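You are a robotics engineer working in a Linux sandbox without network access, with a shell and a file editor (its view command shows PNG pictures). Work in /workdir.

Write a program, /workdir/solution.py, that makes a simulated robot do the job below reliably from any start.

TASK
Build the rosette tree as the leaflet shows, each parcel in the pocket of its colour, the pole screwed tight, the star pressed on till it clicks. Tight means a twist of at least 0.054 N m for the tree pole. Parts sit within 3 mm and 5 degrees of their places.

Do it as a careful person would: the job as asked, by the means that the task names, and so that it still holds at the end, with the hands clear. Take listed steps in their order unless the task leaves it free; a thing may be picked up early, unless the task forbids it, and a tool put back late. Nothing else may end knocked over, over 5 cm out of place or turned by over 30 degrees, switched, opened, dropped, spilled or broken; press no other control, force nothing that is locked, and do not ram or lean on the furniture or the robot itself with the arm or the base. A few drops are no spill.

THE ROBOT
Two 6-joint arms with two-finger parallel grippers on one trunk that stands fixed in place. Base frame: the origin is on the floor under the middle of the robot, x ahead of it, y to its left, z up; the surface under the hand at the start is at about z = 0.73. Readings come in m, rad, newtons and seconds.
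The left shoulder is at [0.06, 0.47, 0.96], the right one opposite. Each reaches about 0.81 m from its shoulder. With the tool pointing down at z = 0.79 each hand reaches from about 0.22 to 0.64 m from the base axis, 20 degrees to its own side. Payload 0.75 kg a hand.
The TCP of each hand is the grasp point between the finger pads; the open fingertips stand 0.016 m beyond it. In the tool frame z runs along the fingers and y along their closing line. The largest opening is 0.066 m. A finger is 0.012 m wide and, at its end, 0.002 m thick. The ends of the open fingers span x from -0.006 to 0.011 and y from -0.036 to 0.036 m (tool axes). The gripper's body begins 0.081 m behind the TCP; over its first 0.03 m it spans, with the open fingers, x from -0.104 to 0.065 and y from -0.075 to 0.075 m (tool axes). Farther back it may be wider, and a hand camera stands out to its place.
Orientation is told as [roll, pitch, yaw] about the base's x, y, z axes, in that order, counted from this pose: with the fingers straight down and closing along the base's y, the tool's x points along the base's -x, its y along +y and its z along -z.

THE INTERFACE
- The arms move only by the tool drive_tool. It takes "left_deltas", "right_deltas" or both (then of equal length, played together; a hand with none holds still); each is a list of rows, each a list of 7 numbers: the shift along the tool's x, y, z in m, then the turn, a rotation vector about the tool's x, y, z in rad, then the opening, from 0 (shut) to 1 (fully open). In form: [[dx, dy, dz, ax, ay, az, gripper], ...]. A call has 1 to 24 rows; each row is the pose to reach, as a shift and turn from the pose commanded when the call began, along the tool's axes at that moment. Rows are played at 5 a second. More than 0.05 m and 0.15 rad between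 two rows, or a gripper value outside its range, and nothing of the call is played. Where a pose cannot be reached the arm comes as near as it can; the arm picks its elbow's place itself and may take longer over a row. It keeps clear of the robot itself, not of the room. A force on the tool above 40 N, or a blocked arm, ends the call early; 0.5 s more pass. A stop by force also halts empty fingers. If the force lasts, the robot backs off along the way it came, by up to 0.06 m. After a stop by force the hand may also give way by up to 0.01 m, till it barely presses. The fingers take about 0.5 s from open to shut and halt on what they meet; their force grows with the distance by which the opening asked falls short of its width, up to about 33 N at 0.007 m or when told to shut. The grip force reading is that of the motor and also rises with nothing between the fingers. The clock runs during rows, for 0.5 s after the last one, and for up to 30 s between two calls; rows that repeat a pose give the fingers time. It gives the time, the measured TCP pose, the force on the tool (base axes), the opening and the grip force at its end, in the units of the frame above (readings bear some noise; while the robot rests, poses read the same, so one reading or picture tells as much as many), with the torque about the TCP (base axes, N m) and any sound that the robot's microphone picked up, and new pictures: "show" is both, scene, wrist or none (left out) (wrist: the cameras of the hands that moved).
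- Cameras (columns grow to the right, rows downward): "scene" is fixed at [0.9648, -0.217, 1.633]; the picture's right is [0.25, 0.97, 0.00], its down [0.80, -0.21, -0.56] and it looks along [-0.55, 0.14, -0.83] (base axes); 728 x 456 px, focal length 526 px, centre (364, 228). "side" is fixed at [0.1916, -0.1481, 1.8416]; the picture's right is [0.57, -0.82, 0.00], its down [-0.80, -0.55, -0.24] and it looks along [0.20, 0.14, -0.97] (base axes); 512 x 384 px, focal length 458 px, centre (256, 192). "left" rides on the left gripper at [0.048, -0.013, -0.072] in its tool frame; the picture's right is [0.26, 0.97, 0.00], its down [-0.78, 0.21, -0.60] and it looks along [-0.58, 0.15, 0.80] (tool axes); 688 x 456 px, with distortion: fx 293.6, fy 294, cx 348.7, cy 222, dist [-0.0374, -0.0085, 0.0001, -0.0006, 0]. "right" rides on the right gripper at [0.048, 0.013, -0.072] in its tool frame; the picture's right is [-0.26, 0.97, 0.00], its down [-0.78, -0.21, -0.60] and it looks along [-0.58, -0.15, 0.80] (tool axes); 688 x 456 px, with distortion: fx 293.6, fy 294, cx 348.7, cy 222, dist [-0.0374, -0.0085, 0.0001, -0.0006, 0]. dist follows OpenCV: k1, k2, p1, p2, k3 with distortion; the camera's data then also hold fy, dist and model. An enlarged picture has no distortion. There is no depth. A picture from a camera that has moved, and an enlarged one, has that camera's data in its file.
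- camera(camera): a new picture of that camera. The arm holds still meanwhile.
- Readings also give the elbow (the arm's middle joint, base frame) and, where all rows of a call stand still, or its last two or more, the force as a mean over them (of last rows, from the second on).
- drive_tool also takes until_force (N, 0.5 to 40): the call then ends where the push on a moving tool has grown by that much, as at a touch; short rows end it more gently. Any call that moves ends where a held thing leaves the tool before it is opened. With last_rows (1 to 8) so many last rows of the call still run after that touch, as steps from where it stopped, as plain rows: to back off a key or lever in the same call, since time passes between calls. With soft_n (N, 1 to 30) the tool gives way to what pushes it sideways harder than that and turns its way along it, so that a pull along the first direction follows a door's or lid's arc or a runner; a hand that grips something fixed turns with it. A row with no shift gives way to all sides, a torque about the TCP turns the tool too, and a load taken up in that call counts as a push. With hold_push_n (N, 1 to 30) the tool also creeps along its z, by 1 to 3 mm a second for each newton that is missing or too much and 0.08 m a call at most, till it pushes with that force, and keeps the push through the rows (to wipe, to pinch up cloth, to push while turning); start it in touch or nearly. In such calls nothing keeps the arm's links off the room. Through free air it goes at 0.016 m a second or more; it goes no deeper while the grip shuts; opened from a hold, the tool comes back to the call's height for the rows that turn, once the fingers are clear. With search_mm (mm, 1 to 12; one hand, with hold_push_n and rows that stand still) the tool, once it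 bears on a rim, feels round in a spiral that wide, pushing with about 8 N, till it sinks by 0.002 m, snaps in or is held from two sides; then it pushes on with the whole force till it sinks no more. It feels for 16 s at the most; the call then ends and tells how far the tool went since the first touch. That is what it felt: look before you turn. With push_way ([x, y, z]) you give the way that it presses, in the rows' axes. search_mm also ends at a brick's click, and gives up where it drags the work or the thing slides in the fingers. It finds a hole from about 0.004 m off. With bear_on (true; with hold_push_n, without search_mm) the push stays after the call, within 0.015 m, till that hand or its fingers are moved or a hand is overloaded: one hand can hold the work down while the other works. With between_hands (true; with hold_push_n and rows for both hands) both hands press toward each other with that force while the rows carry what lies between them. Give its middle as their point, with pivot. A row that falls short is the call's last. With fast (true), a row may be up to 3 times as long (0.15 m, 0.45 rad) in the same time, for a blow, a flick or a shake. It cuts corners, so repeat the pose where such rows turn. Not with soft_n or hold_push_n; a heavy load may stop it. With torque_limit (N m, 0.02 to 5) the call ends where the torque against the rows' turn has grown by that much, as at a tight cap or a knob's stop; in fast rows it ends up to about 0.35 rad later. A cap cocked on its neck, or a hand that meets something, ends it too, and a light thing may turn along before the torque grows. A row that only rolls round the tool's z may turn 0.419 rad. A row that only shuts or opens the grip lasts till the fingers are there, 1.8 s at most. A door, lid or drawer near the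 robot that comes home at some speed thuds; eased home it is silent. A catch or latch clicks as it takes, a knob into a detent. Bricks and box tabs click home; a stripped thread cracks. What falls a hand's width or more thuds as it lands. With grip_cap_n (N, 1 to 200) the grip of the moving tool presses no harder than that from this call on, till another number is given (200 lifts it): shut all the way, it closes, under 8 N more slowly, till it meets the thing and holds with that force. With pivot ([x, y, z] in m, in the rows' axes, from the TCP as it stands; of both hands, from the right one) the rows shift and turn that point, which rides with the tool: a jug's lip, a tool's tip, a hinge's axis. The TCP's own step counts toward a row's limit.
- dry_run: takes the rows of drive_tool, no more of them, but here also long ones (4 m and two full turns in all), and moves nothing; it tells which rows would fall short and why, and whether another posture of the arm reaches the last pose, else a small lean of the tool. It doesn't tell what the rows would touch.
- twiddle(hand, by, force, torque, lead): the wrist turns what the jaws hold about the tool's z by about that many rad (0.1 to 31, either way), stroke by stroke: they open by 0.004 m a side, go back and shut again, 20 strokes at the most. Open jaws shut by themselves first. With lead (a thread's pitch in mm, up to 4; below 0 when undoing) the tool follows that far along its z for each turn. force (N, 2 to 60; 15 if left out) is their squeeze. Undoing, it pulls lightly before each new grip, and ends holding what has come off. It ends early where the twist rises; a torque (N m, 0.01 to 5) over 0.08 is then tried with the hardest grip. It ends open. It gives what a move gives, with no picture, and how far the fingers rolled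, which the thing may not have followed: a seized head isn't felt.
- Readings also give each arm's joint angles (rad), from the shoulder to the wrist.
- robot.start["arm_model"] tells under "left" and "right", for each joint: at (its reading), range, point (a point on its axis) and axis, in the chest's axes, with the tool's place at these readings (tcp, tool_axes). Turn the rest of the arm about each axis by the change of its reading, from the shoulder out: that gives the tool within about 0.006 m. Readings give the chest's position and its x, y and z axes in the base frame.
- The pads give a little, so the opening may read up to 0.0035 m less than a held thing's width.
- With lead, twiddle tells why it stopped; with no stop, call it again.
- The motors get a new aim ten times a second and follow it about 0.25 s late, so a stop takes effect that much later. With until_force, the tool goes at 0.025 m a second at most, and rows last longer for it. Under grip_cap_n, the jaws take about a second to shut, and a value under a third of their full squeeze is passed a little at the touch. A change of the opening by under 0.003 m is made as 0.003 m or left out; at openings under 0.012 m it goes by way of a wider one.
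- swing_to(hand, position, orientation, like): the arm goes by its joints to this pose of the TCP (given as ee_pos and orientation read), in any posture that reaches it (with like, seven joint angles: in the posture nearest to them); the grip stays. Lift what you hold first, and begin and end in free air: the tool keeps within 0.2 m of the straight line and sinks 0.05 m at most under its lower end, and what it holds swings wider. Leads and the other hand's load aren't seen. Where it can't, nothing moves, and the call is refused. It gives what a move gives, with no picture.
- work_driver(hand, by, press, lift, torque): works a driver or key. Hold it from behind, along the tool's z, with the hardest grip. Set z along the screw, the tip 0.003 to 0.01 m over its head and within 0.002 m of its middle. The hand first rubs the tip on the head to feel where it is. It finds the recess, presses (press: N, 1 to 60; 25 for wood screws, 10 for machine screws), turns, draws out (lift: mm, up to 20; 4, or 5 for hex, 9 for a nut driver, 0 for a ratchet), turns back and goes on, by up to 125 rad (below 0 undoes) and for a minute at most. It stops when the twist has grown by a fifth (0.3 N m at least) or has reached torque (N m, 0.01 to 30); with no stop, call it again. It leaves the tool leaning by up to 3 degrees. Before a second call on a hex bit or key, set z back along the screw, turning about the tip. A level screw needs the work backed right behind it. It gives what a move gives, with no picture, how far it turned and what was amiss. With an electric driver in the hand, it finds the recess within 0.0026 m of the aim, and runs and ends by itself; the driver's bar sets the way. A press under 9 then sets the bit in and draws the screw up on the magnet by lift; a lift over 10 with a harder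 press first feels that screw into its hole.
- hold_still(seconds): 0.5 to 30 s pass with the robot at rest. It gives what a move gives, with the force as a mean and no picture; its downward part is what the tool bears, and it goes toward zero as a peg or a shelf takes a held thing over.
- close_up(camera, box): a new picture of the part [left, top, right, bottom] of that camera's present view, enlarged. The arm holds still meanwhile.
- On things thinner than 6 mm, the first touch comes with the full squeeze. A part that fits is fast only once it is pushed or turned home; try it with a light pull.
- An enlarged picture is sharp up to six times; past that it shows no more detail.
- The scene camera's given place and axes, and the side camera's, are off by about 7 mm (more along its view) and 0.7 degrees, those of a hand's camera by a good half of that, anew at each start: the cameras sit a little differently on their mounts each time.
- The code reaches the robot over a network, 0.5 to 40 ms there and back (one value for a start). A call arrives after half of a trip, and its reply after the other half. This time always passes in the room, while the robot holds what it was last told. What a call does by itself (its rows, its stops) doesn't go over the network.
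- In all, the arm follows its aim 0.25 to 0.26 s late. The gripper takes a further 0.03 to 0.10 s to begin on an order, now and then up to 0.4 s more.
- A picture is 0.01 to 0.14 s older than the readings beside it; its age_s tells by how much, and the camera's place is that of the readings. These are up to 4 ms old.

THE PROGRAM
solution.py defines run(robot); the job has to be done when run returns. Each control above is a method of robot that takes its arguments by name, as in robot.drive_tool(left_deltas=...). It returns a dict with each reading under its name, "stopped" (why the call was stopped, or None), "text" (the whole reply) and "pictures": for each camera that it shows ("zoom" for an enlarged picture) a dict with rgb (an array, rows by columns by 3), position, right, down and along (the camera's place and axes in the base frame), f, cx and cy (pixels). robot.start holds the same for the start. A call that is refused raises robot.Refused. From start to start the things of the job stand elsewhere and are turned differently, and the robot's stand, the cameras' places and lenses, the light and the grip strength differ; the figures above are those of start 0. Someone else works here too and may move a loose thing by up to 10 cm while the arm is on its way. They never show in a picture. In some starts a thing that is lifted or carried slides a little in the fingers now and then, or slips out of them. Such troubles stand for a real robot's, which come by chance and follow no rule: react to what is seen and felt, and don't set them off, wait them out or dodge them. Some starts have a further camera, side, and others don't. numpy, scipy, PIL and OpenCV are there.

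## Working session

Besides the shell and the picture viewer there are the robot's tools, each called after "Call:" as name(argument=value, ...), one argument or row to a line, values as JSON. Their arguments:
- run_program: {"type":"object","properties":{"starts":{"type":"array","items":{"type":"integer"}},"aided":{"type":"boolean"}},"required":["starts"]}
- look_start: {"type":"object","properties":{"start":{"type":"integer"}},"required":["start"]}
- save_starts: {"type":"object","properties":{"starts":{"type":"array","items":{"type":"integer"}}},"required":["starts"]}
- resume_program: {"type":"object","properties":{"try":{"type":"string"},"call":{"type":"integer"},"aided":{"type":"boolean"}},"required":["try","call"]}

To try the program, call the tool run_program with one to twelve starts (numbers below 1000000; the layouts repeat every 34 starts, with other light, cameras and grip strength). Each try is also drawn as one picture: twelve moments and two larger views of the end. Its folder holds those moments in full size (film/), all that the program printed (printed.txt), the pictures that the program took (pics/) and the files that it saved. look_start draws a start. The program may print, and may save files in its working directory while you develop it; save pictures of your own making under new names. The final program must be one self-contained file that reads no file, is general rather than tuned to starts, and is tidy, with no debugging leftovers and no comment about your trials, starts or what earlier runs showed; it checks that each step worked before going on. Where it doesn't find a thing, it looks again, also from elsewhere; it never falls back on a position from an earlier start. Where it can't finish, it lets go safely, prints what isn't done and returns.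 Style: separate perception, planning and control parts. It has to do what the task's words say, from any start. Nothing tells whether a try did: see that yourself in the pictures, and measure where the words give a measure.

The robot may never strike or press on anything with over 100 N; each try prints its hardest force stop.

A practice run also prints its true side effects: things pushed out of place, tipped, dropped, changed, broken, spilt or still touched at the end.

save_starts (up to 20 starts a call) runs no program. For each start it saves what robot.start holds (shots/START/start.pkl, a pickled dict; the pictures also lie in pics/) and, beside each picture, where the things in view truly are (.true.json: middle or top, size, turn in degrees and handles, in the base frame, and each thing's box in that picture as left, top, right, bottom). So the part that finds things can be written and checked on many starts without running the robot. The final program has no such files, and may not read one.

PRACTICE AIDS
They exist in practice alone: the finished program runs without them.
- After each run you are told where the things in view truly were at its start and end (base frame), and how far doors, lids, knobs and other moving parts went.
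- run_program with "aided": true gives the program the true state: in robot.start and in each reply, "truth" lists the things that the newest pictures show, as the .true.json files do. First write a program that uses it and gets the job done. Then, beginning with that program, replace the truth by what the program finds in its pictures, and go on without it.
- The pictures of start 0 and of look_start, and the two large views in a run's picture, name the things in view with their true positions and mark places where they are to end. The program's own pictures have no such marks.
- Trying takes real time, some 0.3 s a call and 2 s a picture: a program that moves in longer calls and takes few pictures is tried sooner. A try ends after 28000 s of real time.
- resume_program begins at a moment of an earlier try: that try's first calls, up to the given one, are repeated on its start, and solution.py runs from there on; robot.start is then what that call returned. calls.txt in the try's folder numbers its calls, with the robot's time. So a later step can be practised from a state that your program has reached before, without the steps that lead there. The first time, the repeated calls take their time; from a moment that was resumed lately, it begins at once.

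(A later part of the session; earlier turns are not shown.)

```bash
cd /workdir && cat src/35_fit.py src/47_gauge.py; cat dev/harness.py dev/resume.sh dev/build.sh
```

```text
# =============================================================================================
# Perception: fitting a shape's edges to pictures
# =============================================================================================

def sample(image, pixels):
    pixels = pixels.astype(np.float32)
    return cv2.remap(image, pixels[..., 0], pixels[..., 1], cv2.INTER_LINEAR, borderMode=cv2.BORDER_REPLICATE)


def in_sight(view, points, screens, border=4):
    """Which points are in a picture and not behind any of the screens, each a solid with its pose."""
    seen = view.inside(view.project(points), border)
    for screen, place in screens:
        back = place.inverse()
        seen &= ~screen.hides(back.apply(points), back.apply(view.pose.p))
    return seen


class Edges:
    """A solid's outline in one view: pixels, their normals, and how they follow a change of pose."""

    def __init__(self, solid, pose, view, spacing, screens):
        eye = view.pose.p
        points, along = solid.outline(pose.inverse().apply(eye), spacing)
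        points, along = pose.apply(points), along @ pose.R.T
        seen = in_sight(view, points, screens)
        points, along, self.pixels = points[seen], along[seen], view.project(points[seen])
        slope = (view.project(points[:, None] + 1e-5 * np.eye(3)) - self.pixels[:, None]) / 1e-5
        self.by_pose = np.concatenate([slope, np.cross((points - pose.p)[:, :, None], slope, axis=1)], 1)
        tangent = np.einsum("ni,nij->nj", along, slope)
        self.normals = unit(tangent[:, ::-1] * [1, -1] + 1e-9)
        self.scale = view.K[0, 0] / np.linalg.norm(points - eye, axis=1)
        self.weights = np.minimum(np.linalg.norm(tangent, axis=1) / self.scale, 1)
        self.view = view

    def profiles(self, reach, count=15):
        """The strength of the picture's edges at offsets, in pixels, across the outline."""
        step = max(0.5, reach * np.median(self.scale) / count)
        image = self.view.blurred(0.8 * step)
        offsets = np.arange(-count - 1, count + 2) * step
        colours = sample(image, self.pixels[:, None] + offsets[:, None] * self.normals[:, None])
        change = colours[:, 2:] - colours[:, :-2]
        change = np.linalg.norm(change + 1.5 * (change - change.mean(2, keepdims=True)), axis=2)
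        return offsets[1:-1], change, colours.mean(2)[:, 1:-1] + 25

    def find(self, reach):
        """For each point the offset of the likeliest edge, and its weight."""
        offsets, change, brightness = self.profiles(reach)
        strength = change / brightness
        strength = strength / (strength + 0.25)
        peak = (change[:, 1:-1] >= change[:, :-2]) & (change[:, 1:-1] > change[:, 2:])
        score = (strength ** 2 * np.exp(-2 * (offsets / offsets[-1]) ** 2))[:, 1:-1] * peak
        rows, best = np.arange(len(score)), score.argmax(1) + 1
        a, b, c = (change[rows, best + k] for k in (-1, 0, 1))
        fine = np.clip(0.5 * (c - a) / np.maximum(2 * b - a - c, 1e-6), -0.5, 0.5)
        return offsets[best] + fine * (offsets[1] - offsets[0]), strength[rows, best] * peak.any(1)

    def evidence(self, changes, grain):
        """How well the outline lies on edges after each of many small changes of pose."""
        step = max(1.0, grain * np.median(self.scale))
        image = self.view.blurred(0.7 * step)
        pixels = self.pixels + np.einsum("ki,nij->knj", changes, self.by_pose)
        one, other = (sample(image, pixels + side * step * self.normals) for side in (-1, 1))
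        change = one - other
        change = np.linalg.norm(change + 1.5 * (change - change.mean(2, keepdims=True)), axis=2)
        strength = change / ((one + other).mean(2) / 2 + 25)
        return (strength / (strength + 0.5) * self.view.inside(pixels)) @ self.weights


class Fit:
    """A solid's pose as found in some views; `support` is the share of its outline that is there."""

    LEAST_OUTLINE = 0.03

    def __init__(self, solid, views, pose, spread, spacing=0.001, screens=()):
        """`spread` is how far the pose may be from the guess: shifts and turns in base axes, or their covariance."""
        self.solid, self.views, self.spread, self.spacing = solid, views, spread, spacing
        self.guess = self.pose = pose
        self.prior = np.diag(np.array(spread, float) ** -2) if np.ndim(spread) == 1 else np.linalg.inv(spread)
        self.screens = [[*screens, *view.screens] for view in views]
        self.support = self.score = 0.0

    def edges(self):
        found = [Edges(self.solid, self.pose, v, self.spacing, s) for v, s in zip(self.views, self.screens)]
        return [edges for edges in found if len(edges.pixels)]

    def move(self, change):
        self.pose = Pose(rot_exp(change[3:]) @ self.pose.R, self.pose.p + change[:3])

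    def search(self, radius, grain, axes=np.eye(3)[:2], turns=np.zeros((1, 3))):
        """Tries all shifts within a radius along two axes, each with some small turns."""
        steps = np.arange(-int(radius / grain), int(radius / grain) + 1) * grain
        shifts = np.array([s for s in itertools.product(steps, steps) if math.hypot(*s) <= radius]) @ axes
        changes, edges = np.c_[np.repeat(shifts, len(turns), 0), np.tile(turns, (len(shifts), 1))], self.edges()
        if edges:
            scores = sum(e.evidence(changes, grain) for e in edges) / max(
                sum(e.weights.sum() for e in edges), self.LEAST_OUTLINE / self.spacing)
            self.move(changes[scores.argmax()])
            self.score, self.guess = scores.max(), self.pose
        return self

    def refine(self, reaches=(0.002, 0.0012, 0.0007, 0.0005)):
        for reach in reaches:
            edges = self.edges()
            if not edges:
                break
            found = [e.find(reach) for e in edges]
            scale = np.concatenate([e.scale for e in edges])
            miss = np.concatenate([offsets for offsets, _ in found]) / scale
            strength = np.concatenate([strength for _, strength in found])
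            share = np.concatenate([e.weights for e in edges])
            J = np.concatenate([np.einsum("nij,nj->ni", e.by_pose, e.normals) for e in edges]) / scale[:, None]
            drift = np.r_[self.pose.p - self.guess.p, rot_log(self.pose.R @ self.guess.R.T)]
            change, noise = np.zeros(6), np.hypot(0.0002, 1 / scale)
            for width in (0.6, 0.4, 0.3, 0.25):
                left = miss - J @ change
                weight = share * strength / noise ** 2 / (1 + (left / np.maximum(width * reach, 0.5 / scale)) ** 2) ** 2
                information = J.T @ (weight[:, None] * J) + self.prior
                change = np.linalg.solve(information, J.T @ (weight * miss) - self.prior @ drift)
            self.move(change)
            there = (np.abs(miss - J @ change) < noise) & (strength > 0.25)
            self.support = there @ share / max(share.sum(), self.LEAST_OUTLINE / self.spacing)
        return self


def best_refined(fits, count):
    """The best supported fit among so many of those that have scored highest in their search."""
    fits = sorted(fits, key=lambda fit: -fit.score)[:count]
    return max((fit.refine((0.003, 0.002, 0.0012, 0.0008)) for fit in fits), key=lambda fit: fit.support)


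def best_fit(solid, views, guesses, reach, screens=()):
    """The best supported fit of a solid that starts from one of several poses with their spreads."""
    fits = [Fit(solid, views, pose, spread, 0.002, screens).search(reach, 0.002) for pose, spread in guesses]
    return best_refined(fits, 4 + len(fits) // 12)


def clearly_better(fit, rival, margin):
    return rival if rival.support > fit.support + margin else fit
# =============================================================================================
# Perception: measuring things from close by
# =============================================================================================

def sight_axes(view, point):
    """The line of sight to a point, and the level and the rising direction square to it."""
    ray = unit(point - view.pose.p)
    side = unit(np.cross(UP, ray))
    return np.array([ray, side, np.cross(ray, side)])


def gauge(solid, views, pose, spread, reach, screens=()):
    """Fits a solid to close views, seeking it across the first line of sight and then along it."""
    ray, side, rise = sight_axes(views[0], pose.apply(solid.middle))
    steep = ray[2] < -0.35
    axes = np.array([side, np.cross(side, UP) if steep else rise])
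    fits = [Fit(solid, views, pose, spread, screens=screens).refine()]
    for radii in ([reach], [0.003], [reach, 0.004]):
        fit = Fit(solid, views[:1], pose, spread, screens=screens)
        for radius in radii:
            fit.search(radius, radius / 8, axes).refine()
        if len(views) > 1:
            fit = Fit(solid, views, fit.pose, spread, screens=screens)
            fit.search(0.006, 0.0007, np.array([ray, side])).refine()
        fits.append(fit)
    return max(fits, key=lambda fit: fit.support - 0.15 * (pose.gap(fit.pose)[0] / reach) ** 2)


def gauge_lying(part, views, rivals, reach, screens):
    """Fits a part where it is believed to lie, and tries some rival poses if that is not convincing."""
    fit = gauge(part.solid, views, part.pose, part.spread, reach, screens)
    if fit.support > part.sure + 0.2:
        return fit
    rival = best_fit(part.solid, views, rivals, 1.4 * reach, screens)
    return clearly_better(fit, gauge(part.solid, views, rival.pose, rival.spread, 0.004, screens), 0.06)


def bearings(view, solid, pose, least, screens):
    """How a view has to be moved to agree with a solid whose pose is taken as known."""
    fit = gauge(solid, [view], pose, [0.004] * 3 + [0.012] * 3, 0.014, screens)
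    if fit.support < 0.6:
        shifts = np.mgrid[-8:9:2, -4:5:2].reshape(2, -1).T @ sight_axes(view, pose.p)[1:] / 1000
        rivals = [Fit(solid, [view], pose.shifted(shift), fit.spread, screens=screens).refine() for shift in shifts]
        fit = clearly_better(fit, max(rivals, key=lambda rival: rival.support), 0.06)
    if fit.support < least:
        raise Trouble("the watching hand does not find its bearings")
    return pose @ fit.pose.inverse()


def anchored_on_base(view, scene, screens=()):
    """A view corrected by the base, so that views from far apart agree."""
    return view.moved(bearings(view, BASE, scene.base, 0.5, [*scene.others(), *screens]))


def meeting(fits, pose, point):
    """From fits to one view each: the way from a solid's point to where the lines of sight meet, and their misses."""
    guess = pose.apply(point)
    shifts = [fit.pose.apply(point) - guess for fit in fits]
    across = [axes[1:].T @ axes[1:] for axes in (sight_axes(fit.views[0], fit.pose.apply(point)) for fit in fits)]
    weights = [fit.support ** 2 * plane for fit, plane in zip(fits, across)]
    pull = sum(weight @ shift for weight, shift in zip(weights, shifts))
    met = np.linalg.solve(sum(weights) + 0.005 * np.eye(3), pull)
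    return met, [plane @ (met - shift) for plane, shift in zip(across, shifts)]


def gauge_crosswise(solid, views, pose, spread, reach, screens):
    """Fits a solid to each view alone, lets the lines of sight to it meet, and then fits it to all."""
    shift, misses = meeting([gauge(solid, [view], pose, spread, reach, screens) for view in views], pose, solid.middle)
    views = [view.moved(Pose(None, np.clip(miss, -0.0015, 0.0015))) for view, miss in zip(views, misses)]
    return Fit(solid, views, pose.shifted(shift), spread, screens=screens).refine()


def gauge_pivoting(attempt, pose, tool, shifts, free=True):
    """Fits a thing between the fingers, `free` to have tipped; `attempt` makes a fit from a pose and its spread."""
    closing, pads = tool.R[:, 1], tool.apply(PADS)
    spread = np.zeros((6, 6))
    spread[:3, :3], spread[3:, 3:] = shifts, free * (0.1 ** 2 * np.outer(closing, closing) + 0.03 ** 2 * np.eye(3))
    fit = attempt(pose, spread + 1e-8 * np.eye(6))
    if fit.support > 0.7 or not free:
        return fit
    rivals = [attempt(pose.turned(rot_exp(angle * closing), pads), fit.spread)
              for angle in (-0.6, -0.4, -0.2, -0.1, 0.1, 0.2, 0.4, 0.6)]
    return clearly_better(fit, max(rivals, key=lambda rival: rival.support), 0.12)


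def gauge_held(part, view, pose, screens):
    """Fits a part in the hand whose camera took the view. It may have slid, but hardly come nearer."""
    ray, side, _ = sight_axes(view, view.tool.p)
    shifts = 0.003 ** 2 * np.outer(UP, UP) + 0.0007 ** 2 * (np.eye(3) - np.outer(ray, ray))

    def attempt(start, spread):
        fit = Fit(part.gripped(view.width), [view], start, spread, screens=screens)
        return fit.search(0.005, 0.0006, np.array([side, UP])).refine()
    return gauge_pivoting(attempt, pose, view.tool, shifts, part.shows_tilt)


def gauge_rim(rosette, view, pose, tool, width, screens):
    """Fits a rosette in the other hand to one view, however it is turned, tipped and squashed."""
    closing, axes, spread = tool.R[:, 1], sight_axes(view, pose.p), [0.005] * 3 + [0.04] * 3
    solids, turns = [rosette.gripped(width, k / 8) for k in range(8)], np.outer(np.arange(-2, 3) * 0.04, closing)

    def attempt(angle):
        start = pose.turned(rot_exp(angle * closing), tool.apply(PADS))
        fits = [Fit(solid, [view], start.shifted(depth * axes[0]), spread, 0.002, screens)
                for solid in solids for depth in (-0.005, 0, 0.005)]
        return best_refined([fit.search(0.009, 0.0015, axes[1:], turns) for fit in fits], 6)
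    fit = attempt(0)
    if fit.support < 0.65:
        fit = clearly_better(fit, max(map(attempt, (-0.4, -0.2, 0.2, 0.4)), key=lambda rival: rival.support), 0.08)
    fits = [Fit(fit.solid.squashed(factor), [view], fit.pose, spread, screens=screens)
            for factor in np.linspace(0.94, 1.06, 5)]
    return max((fit.refine((0.003, 0.002)).refine() for fit in fits), key=lambda fit: fit.support)


def gauge_shown(part, views, pose, hand, width, screens):
    """The pose of a part in the other hand, which hides some of it wherever the two are, and the support for it."""
    def attempt(start, spread):
        whole = part.solid.joined((shape, start.inverse() @ place) for shape, place in hand)
        return gauge_crosswise(whole, views, start, spread, 0.008, screens)

    tool = hand[0][1]
    if part.kind != "rosette":
        tilted = gauge_pivoting(attempt, pose, tool, 0.004 ** 2 * np.eye(3)).pose
        fit = attempt(pose.turned(tilted.R @ pose.R.T, tool.apply(PADS)), [0.004] * 3 + [0.003] * 3)
        return fit.pose, fit.support
    fits = [gauge_rim(part, view, pose, tool, width, [*screens, *hand]) for view in views]
    turn = np.mean([rot_log(fit.pose.R @ pose.R.T) for fit in fits], axis=0)
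    shift, _ = meeting(fits, pose, part.tip)
    return pose.turned(rot_exp(turn), pose.apply(part.tip)).shifted(shift), min(fit.support for fit in fits)


def gauge_gap(view, base, screens):
    """How high the pole's foot stands over the base: the uppermost edge that crosses the pole's front."""
    _, side, _ = sight_axes(view, base.p)
    angles = np.linspace(-0.9, 0.9, 25)[:, None]
    arc = base.p + 0.005 * (np.cos(angles) * np.cross(UP, side) + np.sin(angles) * side)
    arc = arc[in_sight(view, arc - 0.001 * UP, screens)]
    if len(arc) < 5:
        raise Trouble("the pole's foot is hidden")
    heights = np.arange(-0.001, 0.009, 0.0001)
    colours = np.log(sample(view.blurred(1), view.project(arc + heights[:, None, None] * base.R[:, 2])) + 6).mean(1)
    edges = np.linalg.norm(colours[4:] - colours[:-4], axis=1)
    return heights[2:-2][edges > 0.12].max(initial=0.0) - 0.0002
import types, traceback
SOL=types.ModuleType('sol'); sys.modules['sol']=SOL
for _n,_c in list(globals().items()):
    if isinstance(_c,type) and _c.__module__ in(__name__,'builtins','sol') and _n[0].isupper(): _c.__module__='sol'; setattr(SOL,_n,_c)
def _vget(s):
    d=dict(s.__dict__); d['rgb']=cv2.imencode('.jpg',s.rgb,[cv2.IMWRITE_JPEG_QUALITY,96,cv2.IMWRITE_JPEG_SAMPLING_FACTOR,cv2.IMWRITE_JPEG_SAMPLING_FACTOR_444])[1]; return d
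def _vset(s,d): s.__dict__.update(d); s.rgb=cv2.imdecode(d['rgb'],1)
View.__getstate__=_vget; View.__setstate__=_vset
Arm.__getstate__=lambda s:{k:v for k,v in s.__dict__.items() if k not in('robot','reply')}
MAXT=24; MAXTIME=7200
class DEV: inner=[]; depth=0; troubles=0; robot=None; builder=None; t0=time.time(); n0=0; k=0
def ncall(): return DEV.n0+(DEV.robot.n if DEV.robot else 0)
def log(*a):
    with open('log.txt','a') as o: print('#%d %.0fs'%(ncall(),time.time()-DEV.t0),*a,file=o)
def mm(v): return '['+' '.join('%.1f'%x for x in np.array(v)*1e3)+']'
def deg(v): return '['+' '.join('%.1f'%x for x in np.degrees(v))+']'
def solid_name(s):
    for n in 'POLE_HEEL BEAD TRUNK POLE POLE_TOP POLE_FOOT PARCEL BASE STAR'.split():
        if globals()[n].quads.shape==s.quads.shape and np.allclose(globals()[n].quads,s.quads): return n
    return 'ROSETTE'
def watch_gauge(f):
    def g(solid,views,pose,*a,**k):
        DEV.depth+=1
        try: fit=f(solid,views,pose,*a,**k)
        finally: DEV.depth-=1
        if f.__name__ in('gauge_rim','gauge_crosswise'): DEV.inner.append(fit)
        if f.__name__=='gauge_shown':
            inner,DEV.inner=DEV.inner,[]
            if DEV.robot:
                for one in (inner if solid.kind=='rosette' else inner[-1:]):
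                    DEV.k+=1; name=f'g{DEV.k} {sys._getframe(2).f_code.co_name} {solid.name.replace(" ","_")}'
                    log('  ',name,'n%d sup %.2f'%(len(one.views),one.support),'d',mm(one.pose.p-pose.p),deg(rot_log(one.pose.R@pose.R.T)))
                    with open('gauges.pkl','ab') as o: pickle.dump(dict(k=DEV.k,name=name,fit=one,f=f.__name__,pose=pose,a=a,kw=k),o)
            return fit
        if not DEV.depth: DEV.inner=[]
        if DEV.robot and not DEV.depth:
            if f.__name__=='gauge_lying': pose=solid.pose
            DEV.k+=1; who=sys._getframe(1).f_code.co_name; name=f'g{DEV.k} {who} {solid.name.replace(" ","_") if isinstance(solid,Part) else solid_name(solid)}'
            log('  ',name,'n%d sup %.2f'%(len(fit.views),fit.support),'d',mm(fit.pose.p-pose.p),deg(rot_log(fit.pose.R@pose.R.T)))
            with open('gauges.pkl','ab') as o: pickle.dump(dict(k=DEV.k,name=name,fit=fit,f=f.__name__,pose=pose,a=a if f.__name__!='gauge_lying' else a[:1],kw=k),o)
        return fit
    return g
gauge,gauge_held,gauge_lying,gauge_shown,gauge_crosswise,gauge_rim=map(watch_gauge,(gauge,gauge_held,gauge_lying,gauge_shown,gauge_crosswise,gauge_rim))
def wrap_method(cls,name,before=None,after=None):
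    f=getattr(cls,name)
    def g(s,*a,**k):
        if before: before(s,*a,**k)
        r=f(s,*a,**k)
        if after: after(s,r,*a,**k)
        return r
    setattr(cls,name,g)
def checkpoint(b,*a):
    pickle.dump((b,ncall(),DEV.k),open(f'state_{ncall()}.pkl','wb'))
def _errand(b,e):
    if time.time()-DEV.t0>MAXTIME: raise KeyboardInterrupt
    DEV.builder=b; checkpoint(b); r=e.take; log('ERRAND',e.part.name,r.arm.side,'lean',r.grasp.lean,'cost %.1f'%e.cost,'at',mm(e.part.centre),'spot '+mm(e.spot.p) if e.spot else '')
wrap_method(Builder,'run_errand',_errand)
def _deliver(b,arm): checkpoint(b); log('DELIVER',arm.part.name,b.attempts)
wrap_method(Builder,'deliver',_deliver)
wrap_method(Builder,'recover',lambda b:log('RECOVER'))
_nudge=Arm.nudge; _play=Arm.play
def play(s,commands,**o):
    f=sys._getframe(1)
    if f.f_code.co_name=='nudge': L=f.f_locals; DEV.last=dict(side=s.side,q=s.q.copy(),motor=s.motor.copy(),prev=s.aim_joints.copy(),way=L['way'].copy(),target=L['target'].copy(),cmd=commands[0].copy(),free=L['floor'],learned={k:v.copy() for k,v in s.learned_lag.items()},J=L['J'].copy(),t0=s.reply and s.reply['t'],who=sys._getframe(3).f_code.co_name,part=s.part and s.part.name)
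    return _play(s,commands,**o)
def nudge(s,*a,**k):
    r=_nudge(s,*a,**k)
    if DEV.robot:
        d=DEV.last; log('      nudge',mm(r),'step',mm(d['target']-d['motor']),'err',mm(s.motor-d['target']))
        with open('nudges.pkl','ab') as o: pickle.dump(dict(d,after=s.motor.copy(),miss=r,n=ncall(),t=s.reply['t'],force=s.force),o)
    return r
Arm.nudge=nudge; Arm.play=play
wrap_method(Arm,'grip',None,lambda s,r,o,*a,**k:o==0 and log('   grip',s.width,s.reply[s.side+'_grasp_force']))
wrap_method(Arm,'press',None,lambda s,r,rest,f:log('   press',f,mm(s.pose.p-s.links.forward(rest+s.offsets).p),s.force,s.sounds))
wrap_method(Arm,'turn_with_mate',None,lambda s,r,*a:log('   TWIN',s.squeeze,s.mate.squeeze,s.width,s.mate.width,s.sounds,s.mate.sounds))
wrap_method(Planner,'twin_stroke',None,lambda s,r:DEV.robot and (log('   twin',[(x.arm.side,round(x.cost,1)) for x in r]),r or print('NO TWIN')))
wrap_method(Arm,'note',lambda s,r:'heard' in r['text'] and 'snap' not in r['text'] and print('#%d'%ncall(),[l for l in r['text'].splitlines() if l.startswith('heard')]))
wrap_method(Builder,'adopt',None,lambda s,r,*a:log('   adopt shift',mm(r)))
wrap_method(Builder,'check_hanging_pole',None,lambda s,r,*a:log('   FOOT',mm((s.scene.base.inverse()@a[0].pose@a[0].hold).apply(s.scene.pole.tip))))
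wrap_method(Builder,'pole_gap',None,lambda s,r,*a:log('   GAP %.2f'%(r*1e3)))
_ab=angle_between
def angle_between(a,b):
    r=_ab(a,b); f=sys._getframe(1)
    if f.f_code.co_name=='enter': L=f.f_locals; log('   ENTRY depth %.1f off %.1f tilt %.0f slip'%(-L['z']*1e3,math.hypot(L['x'],L['y'])*1e3,np.degrees(r)),mm(L['slip']))
    return r
_build=Builder.step
def _step(b):
    try: _build(b)
    except (ValueError,IndexError,cv2.error): log(traceback.format_exc()); print('FAULT',traceback.format_exc()[-500:]); raise
Builder.step=_step
def _finder(s,scene,views,*a):
    if DEV.robot: pickle.dump(views,open(f'survey_{ncall()}.pkl','wb'))
wrap_method(Finder,'__init__',_finder)
wrap_method(Finder,'find_parts',None,lambda s,r,*a:DEV.robot and log('SURVEY missing:',[p.name for p in s.scene.loose() if not p.pose]))
_ti=Trouble.__init__
def _trouble(s,*a):
    _ti(s,*a)
    if DEV.robot:
        log('TROUBLE',*a); DEV.troubles+=1
        if DEV.troubles>=MAXT: raise KeyboardInterrupt
Trouble.__init__=_trouble
RESUME=None
_run=run
def run(robot):
    DEV.robot=robot=Rec(robot)
    try:
        if RESUME:
            b,DEV.n0,DEV.k=pickle.load(open(RESUME,'rb')); robot.n0=DEV.n0
            for arm in b.arms.values():
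                rested=arm.rested; arm.robot=robot; arm.read(robot.start) if arm.side+'_ee_pos' in robot.start else None; arm.rested=rested; arm.__dict__.setdefault('visits',[])
            b.scene.__dict__.setdefault('refuted',[]); b.__dict__.setdefault('reseatings',2); l,r=b.arms.values(); l.mate,r.mate=r,l
            for p,f in zip(b.scene.parts,Scene().parts): p.__dict__.pop('gripped',0); p.__dict__.pop('shown',0); p.__dict__.update({k:v for k,v in f.__dict__.items() if k not in p.__dict__})
            if '_prep' in globals(): DEV.builder=b; _prep(b,robot)
            DEV.builder=b; t=b.build(); b.finish(); print('left',[p.name for p in b.scene.loose()],t)
        else: _run(robot)
    except (Exception,KeyboardInterrupt):
        if DEV.builder: checkpoint(DEV.builder)
        log(traceback.format_exc()); print('ABORT' if 'KeyboardInterrupt' in traceback.format_exc() else traceback.format_exc()[-700:])
    import resource; log('END rss',resource.getrusage(0).ru_maxrss//1024); print('calls',ncall(),'real %.0fs'%(time.time()-DEV.t0))
#!/bin/bash
# usage: resume.sh try call [maxtime] [more dev files]
cd /workdir; f=/workdir/runs/$1/state_$2.pkl; echo "RESUME='$f'; MAXTIME=${3:-7200}" > tmp/res.py; shift; shift; shift
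dev/build.sh dev/harness.py tmp/res.py "$@"; ls $f
#!/bin/bash
# usage: build.sh [dev files...]
cd /workdir
python3 - "$@" <<'P'
import glob,sys
parts=[open(f).read().strip('\n') for f in sorted(glob.glob('src/*.py'))]
if len(sys.argv)>1: parts+=[open('dev/devtools.py').read()]+[open(f).read() for f in sys.argv[1:]]
open('solution.py','w').write('\n\n\n'.join(parts)+'\n')
P
python3 -m py_compile solution.py
```

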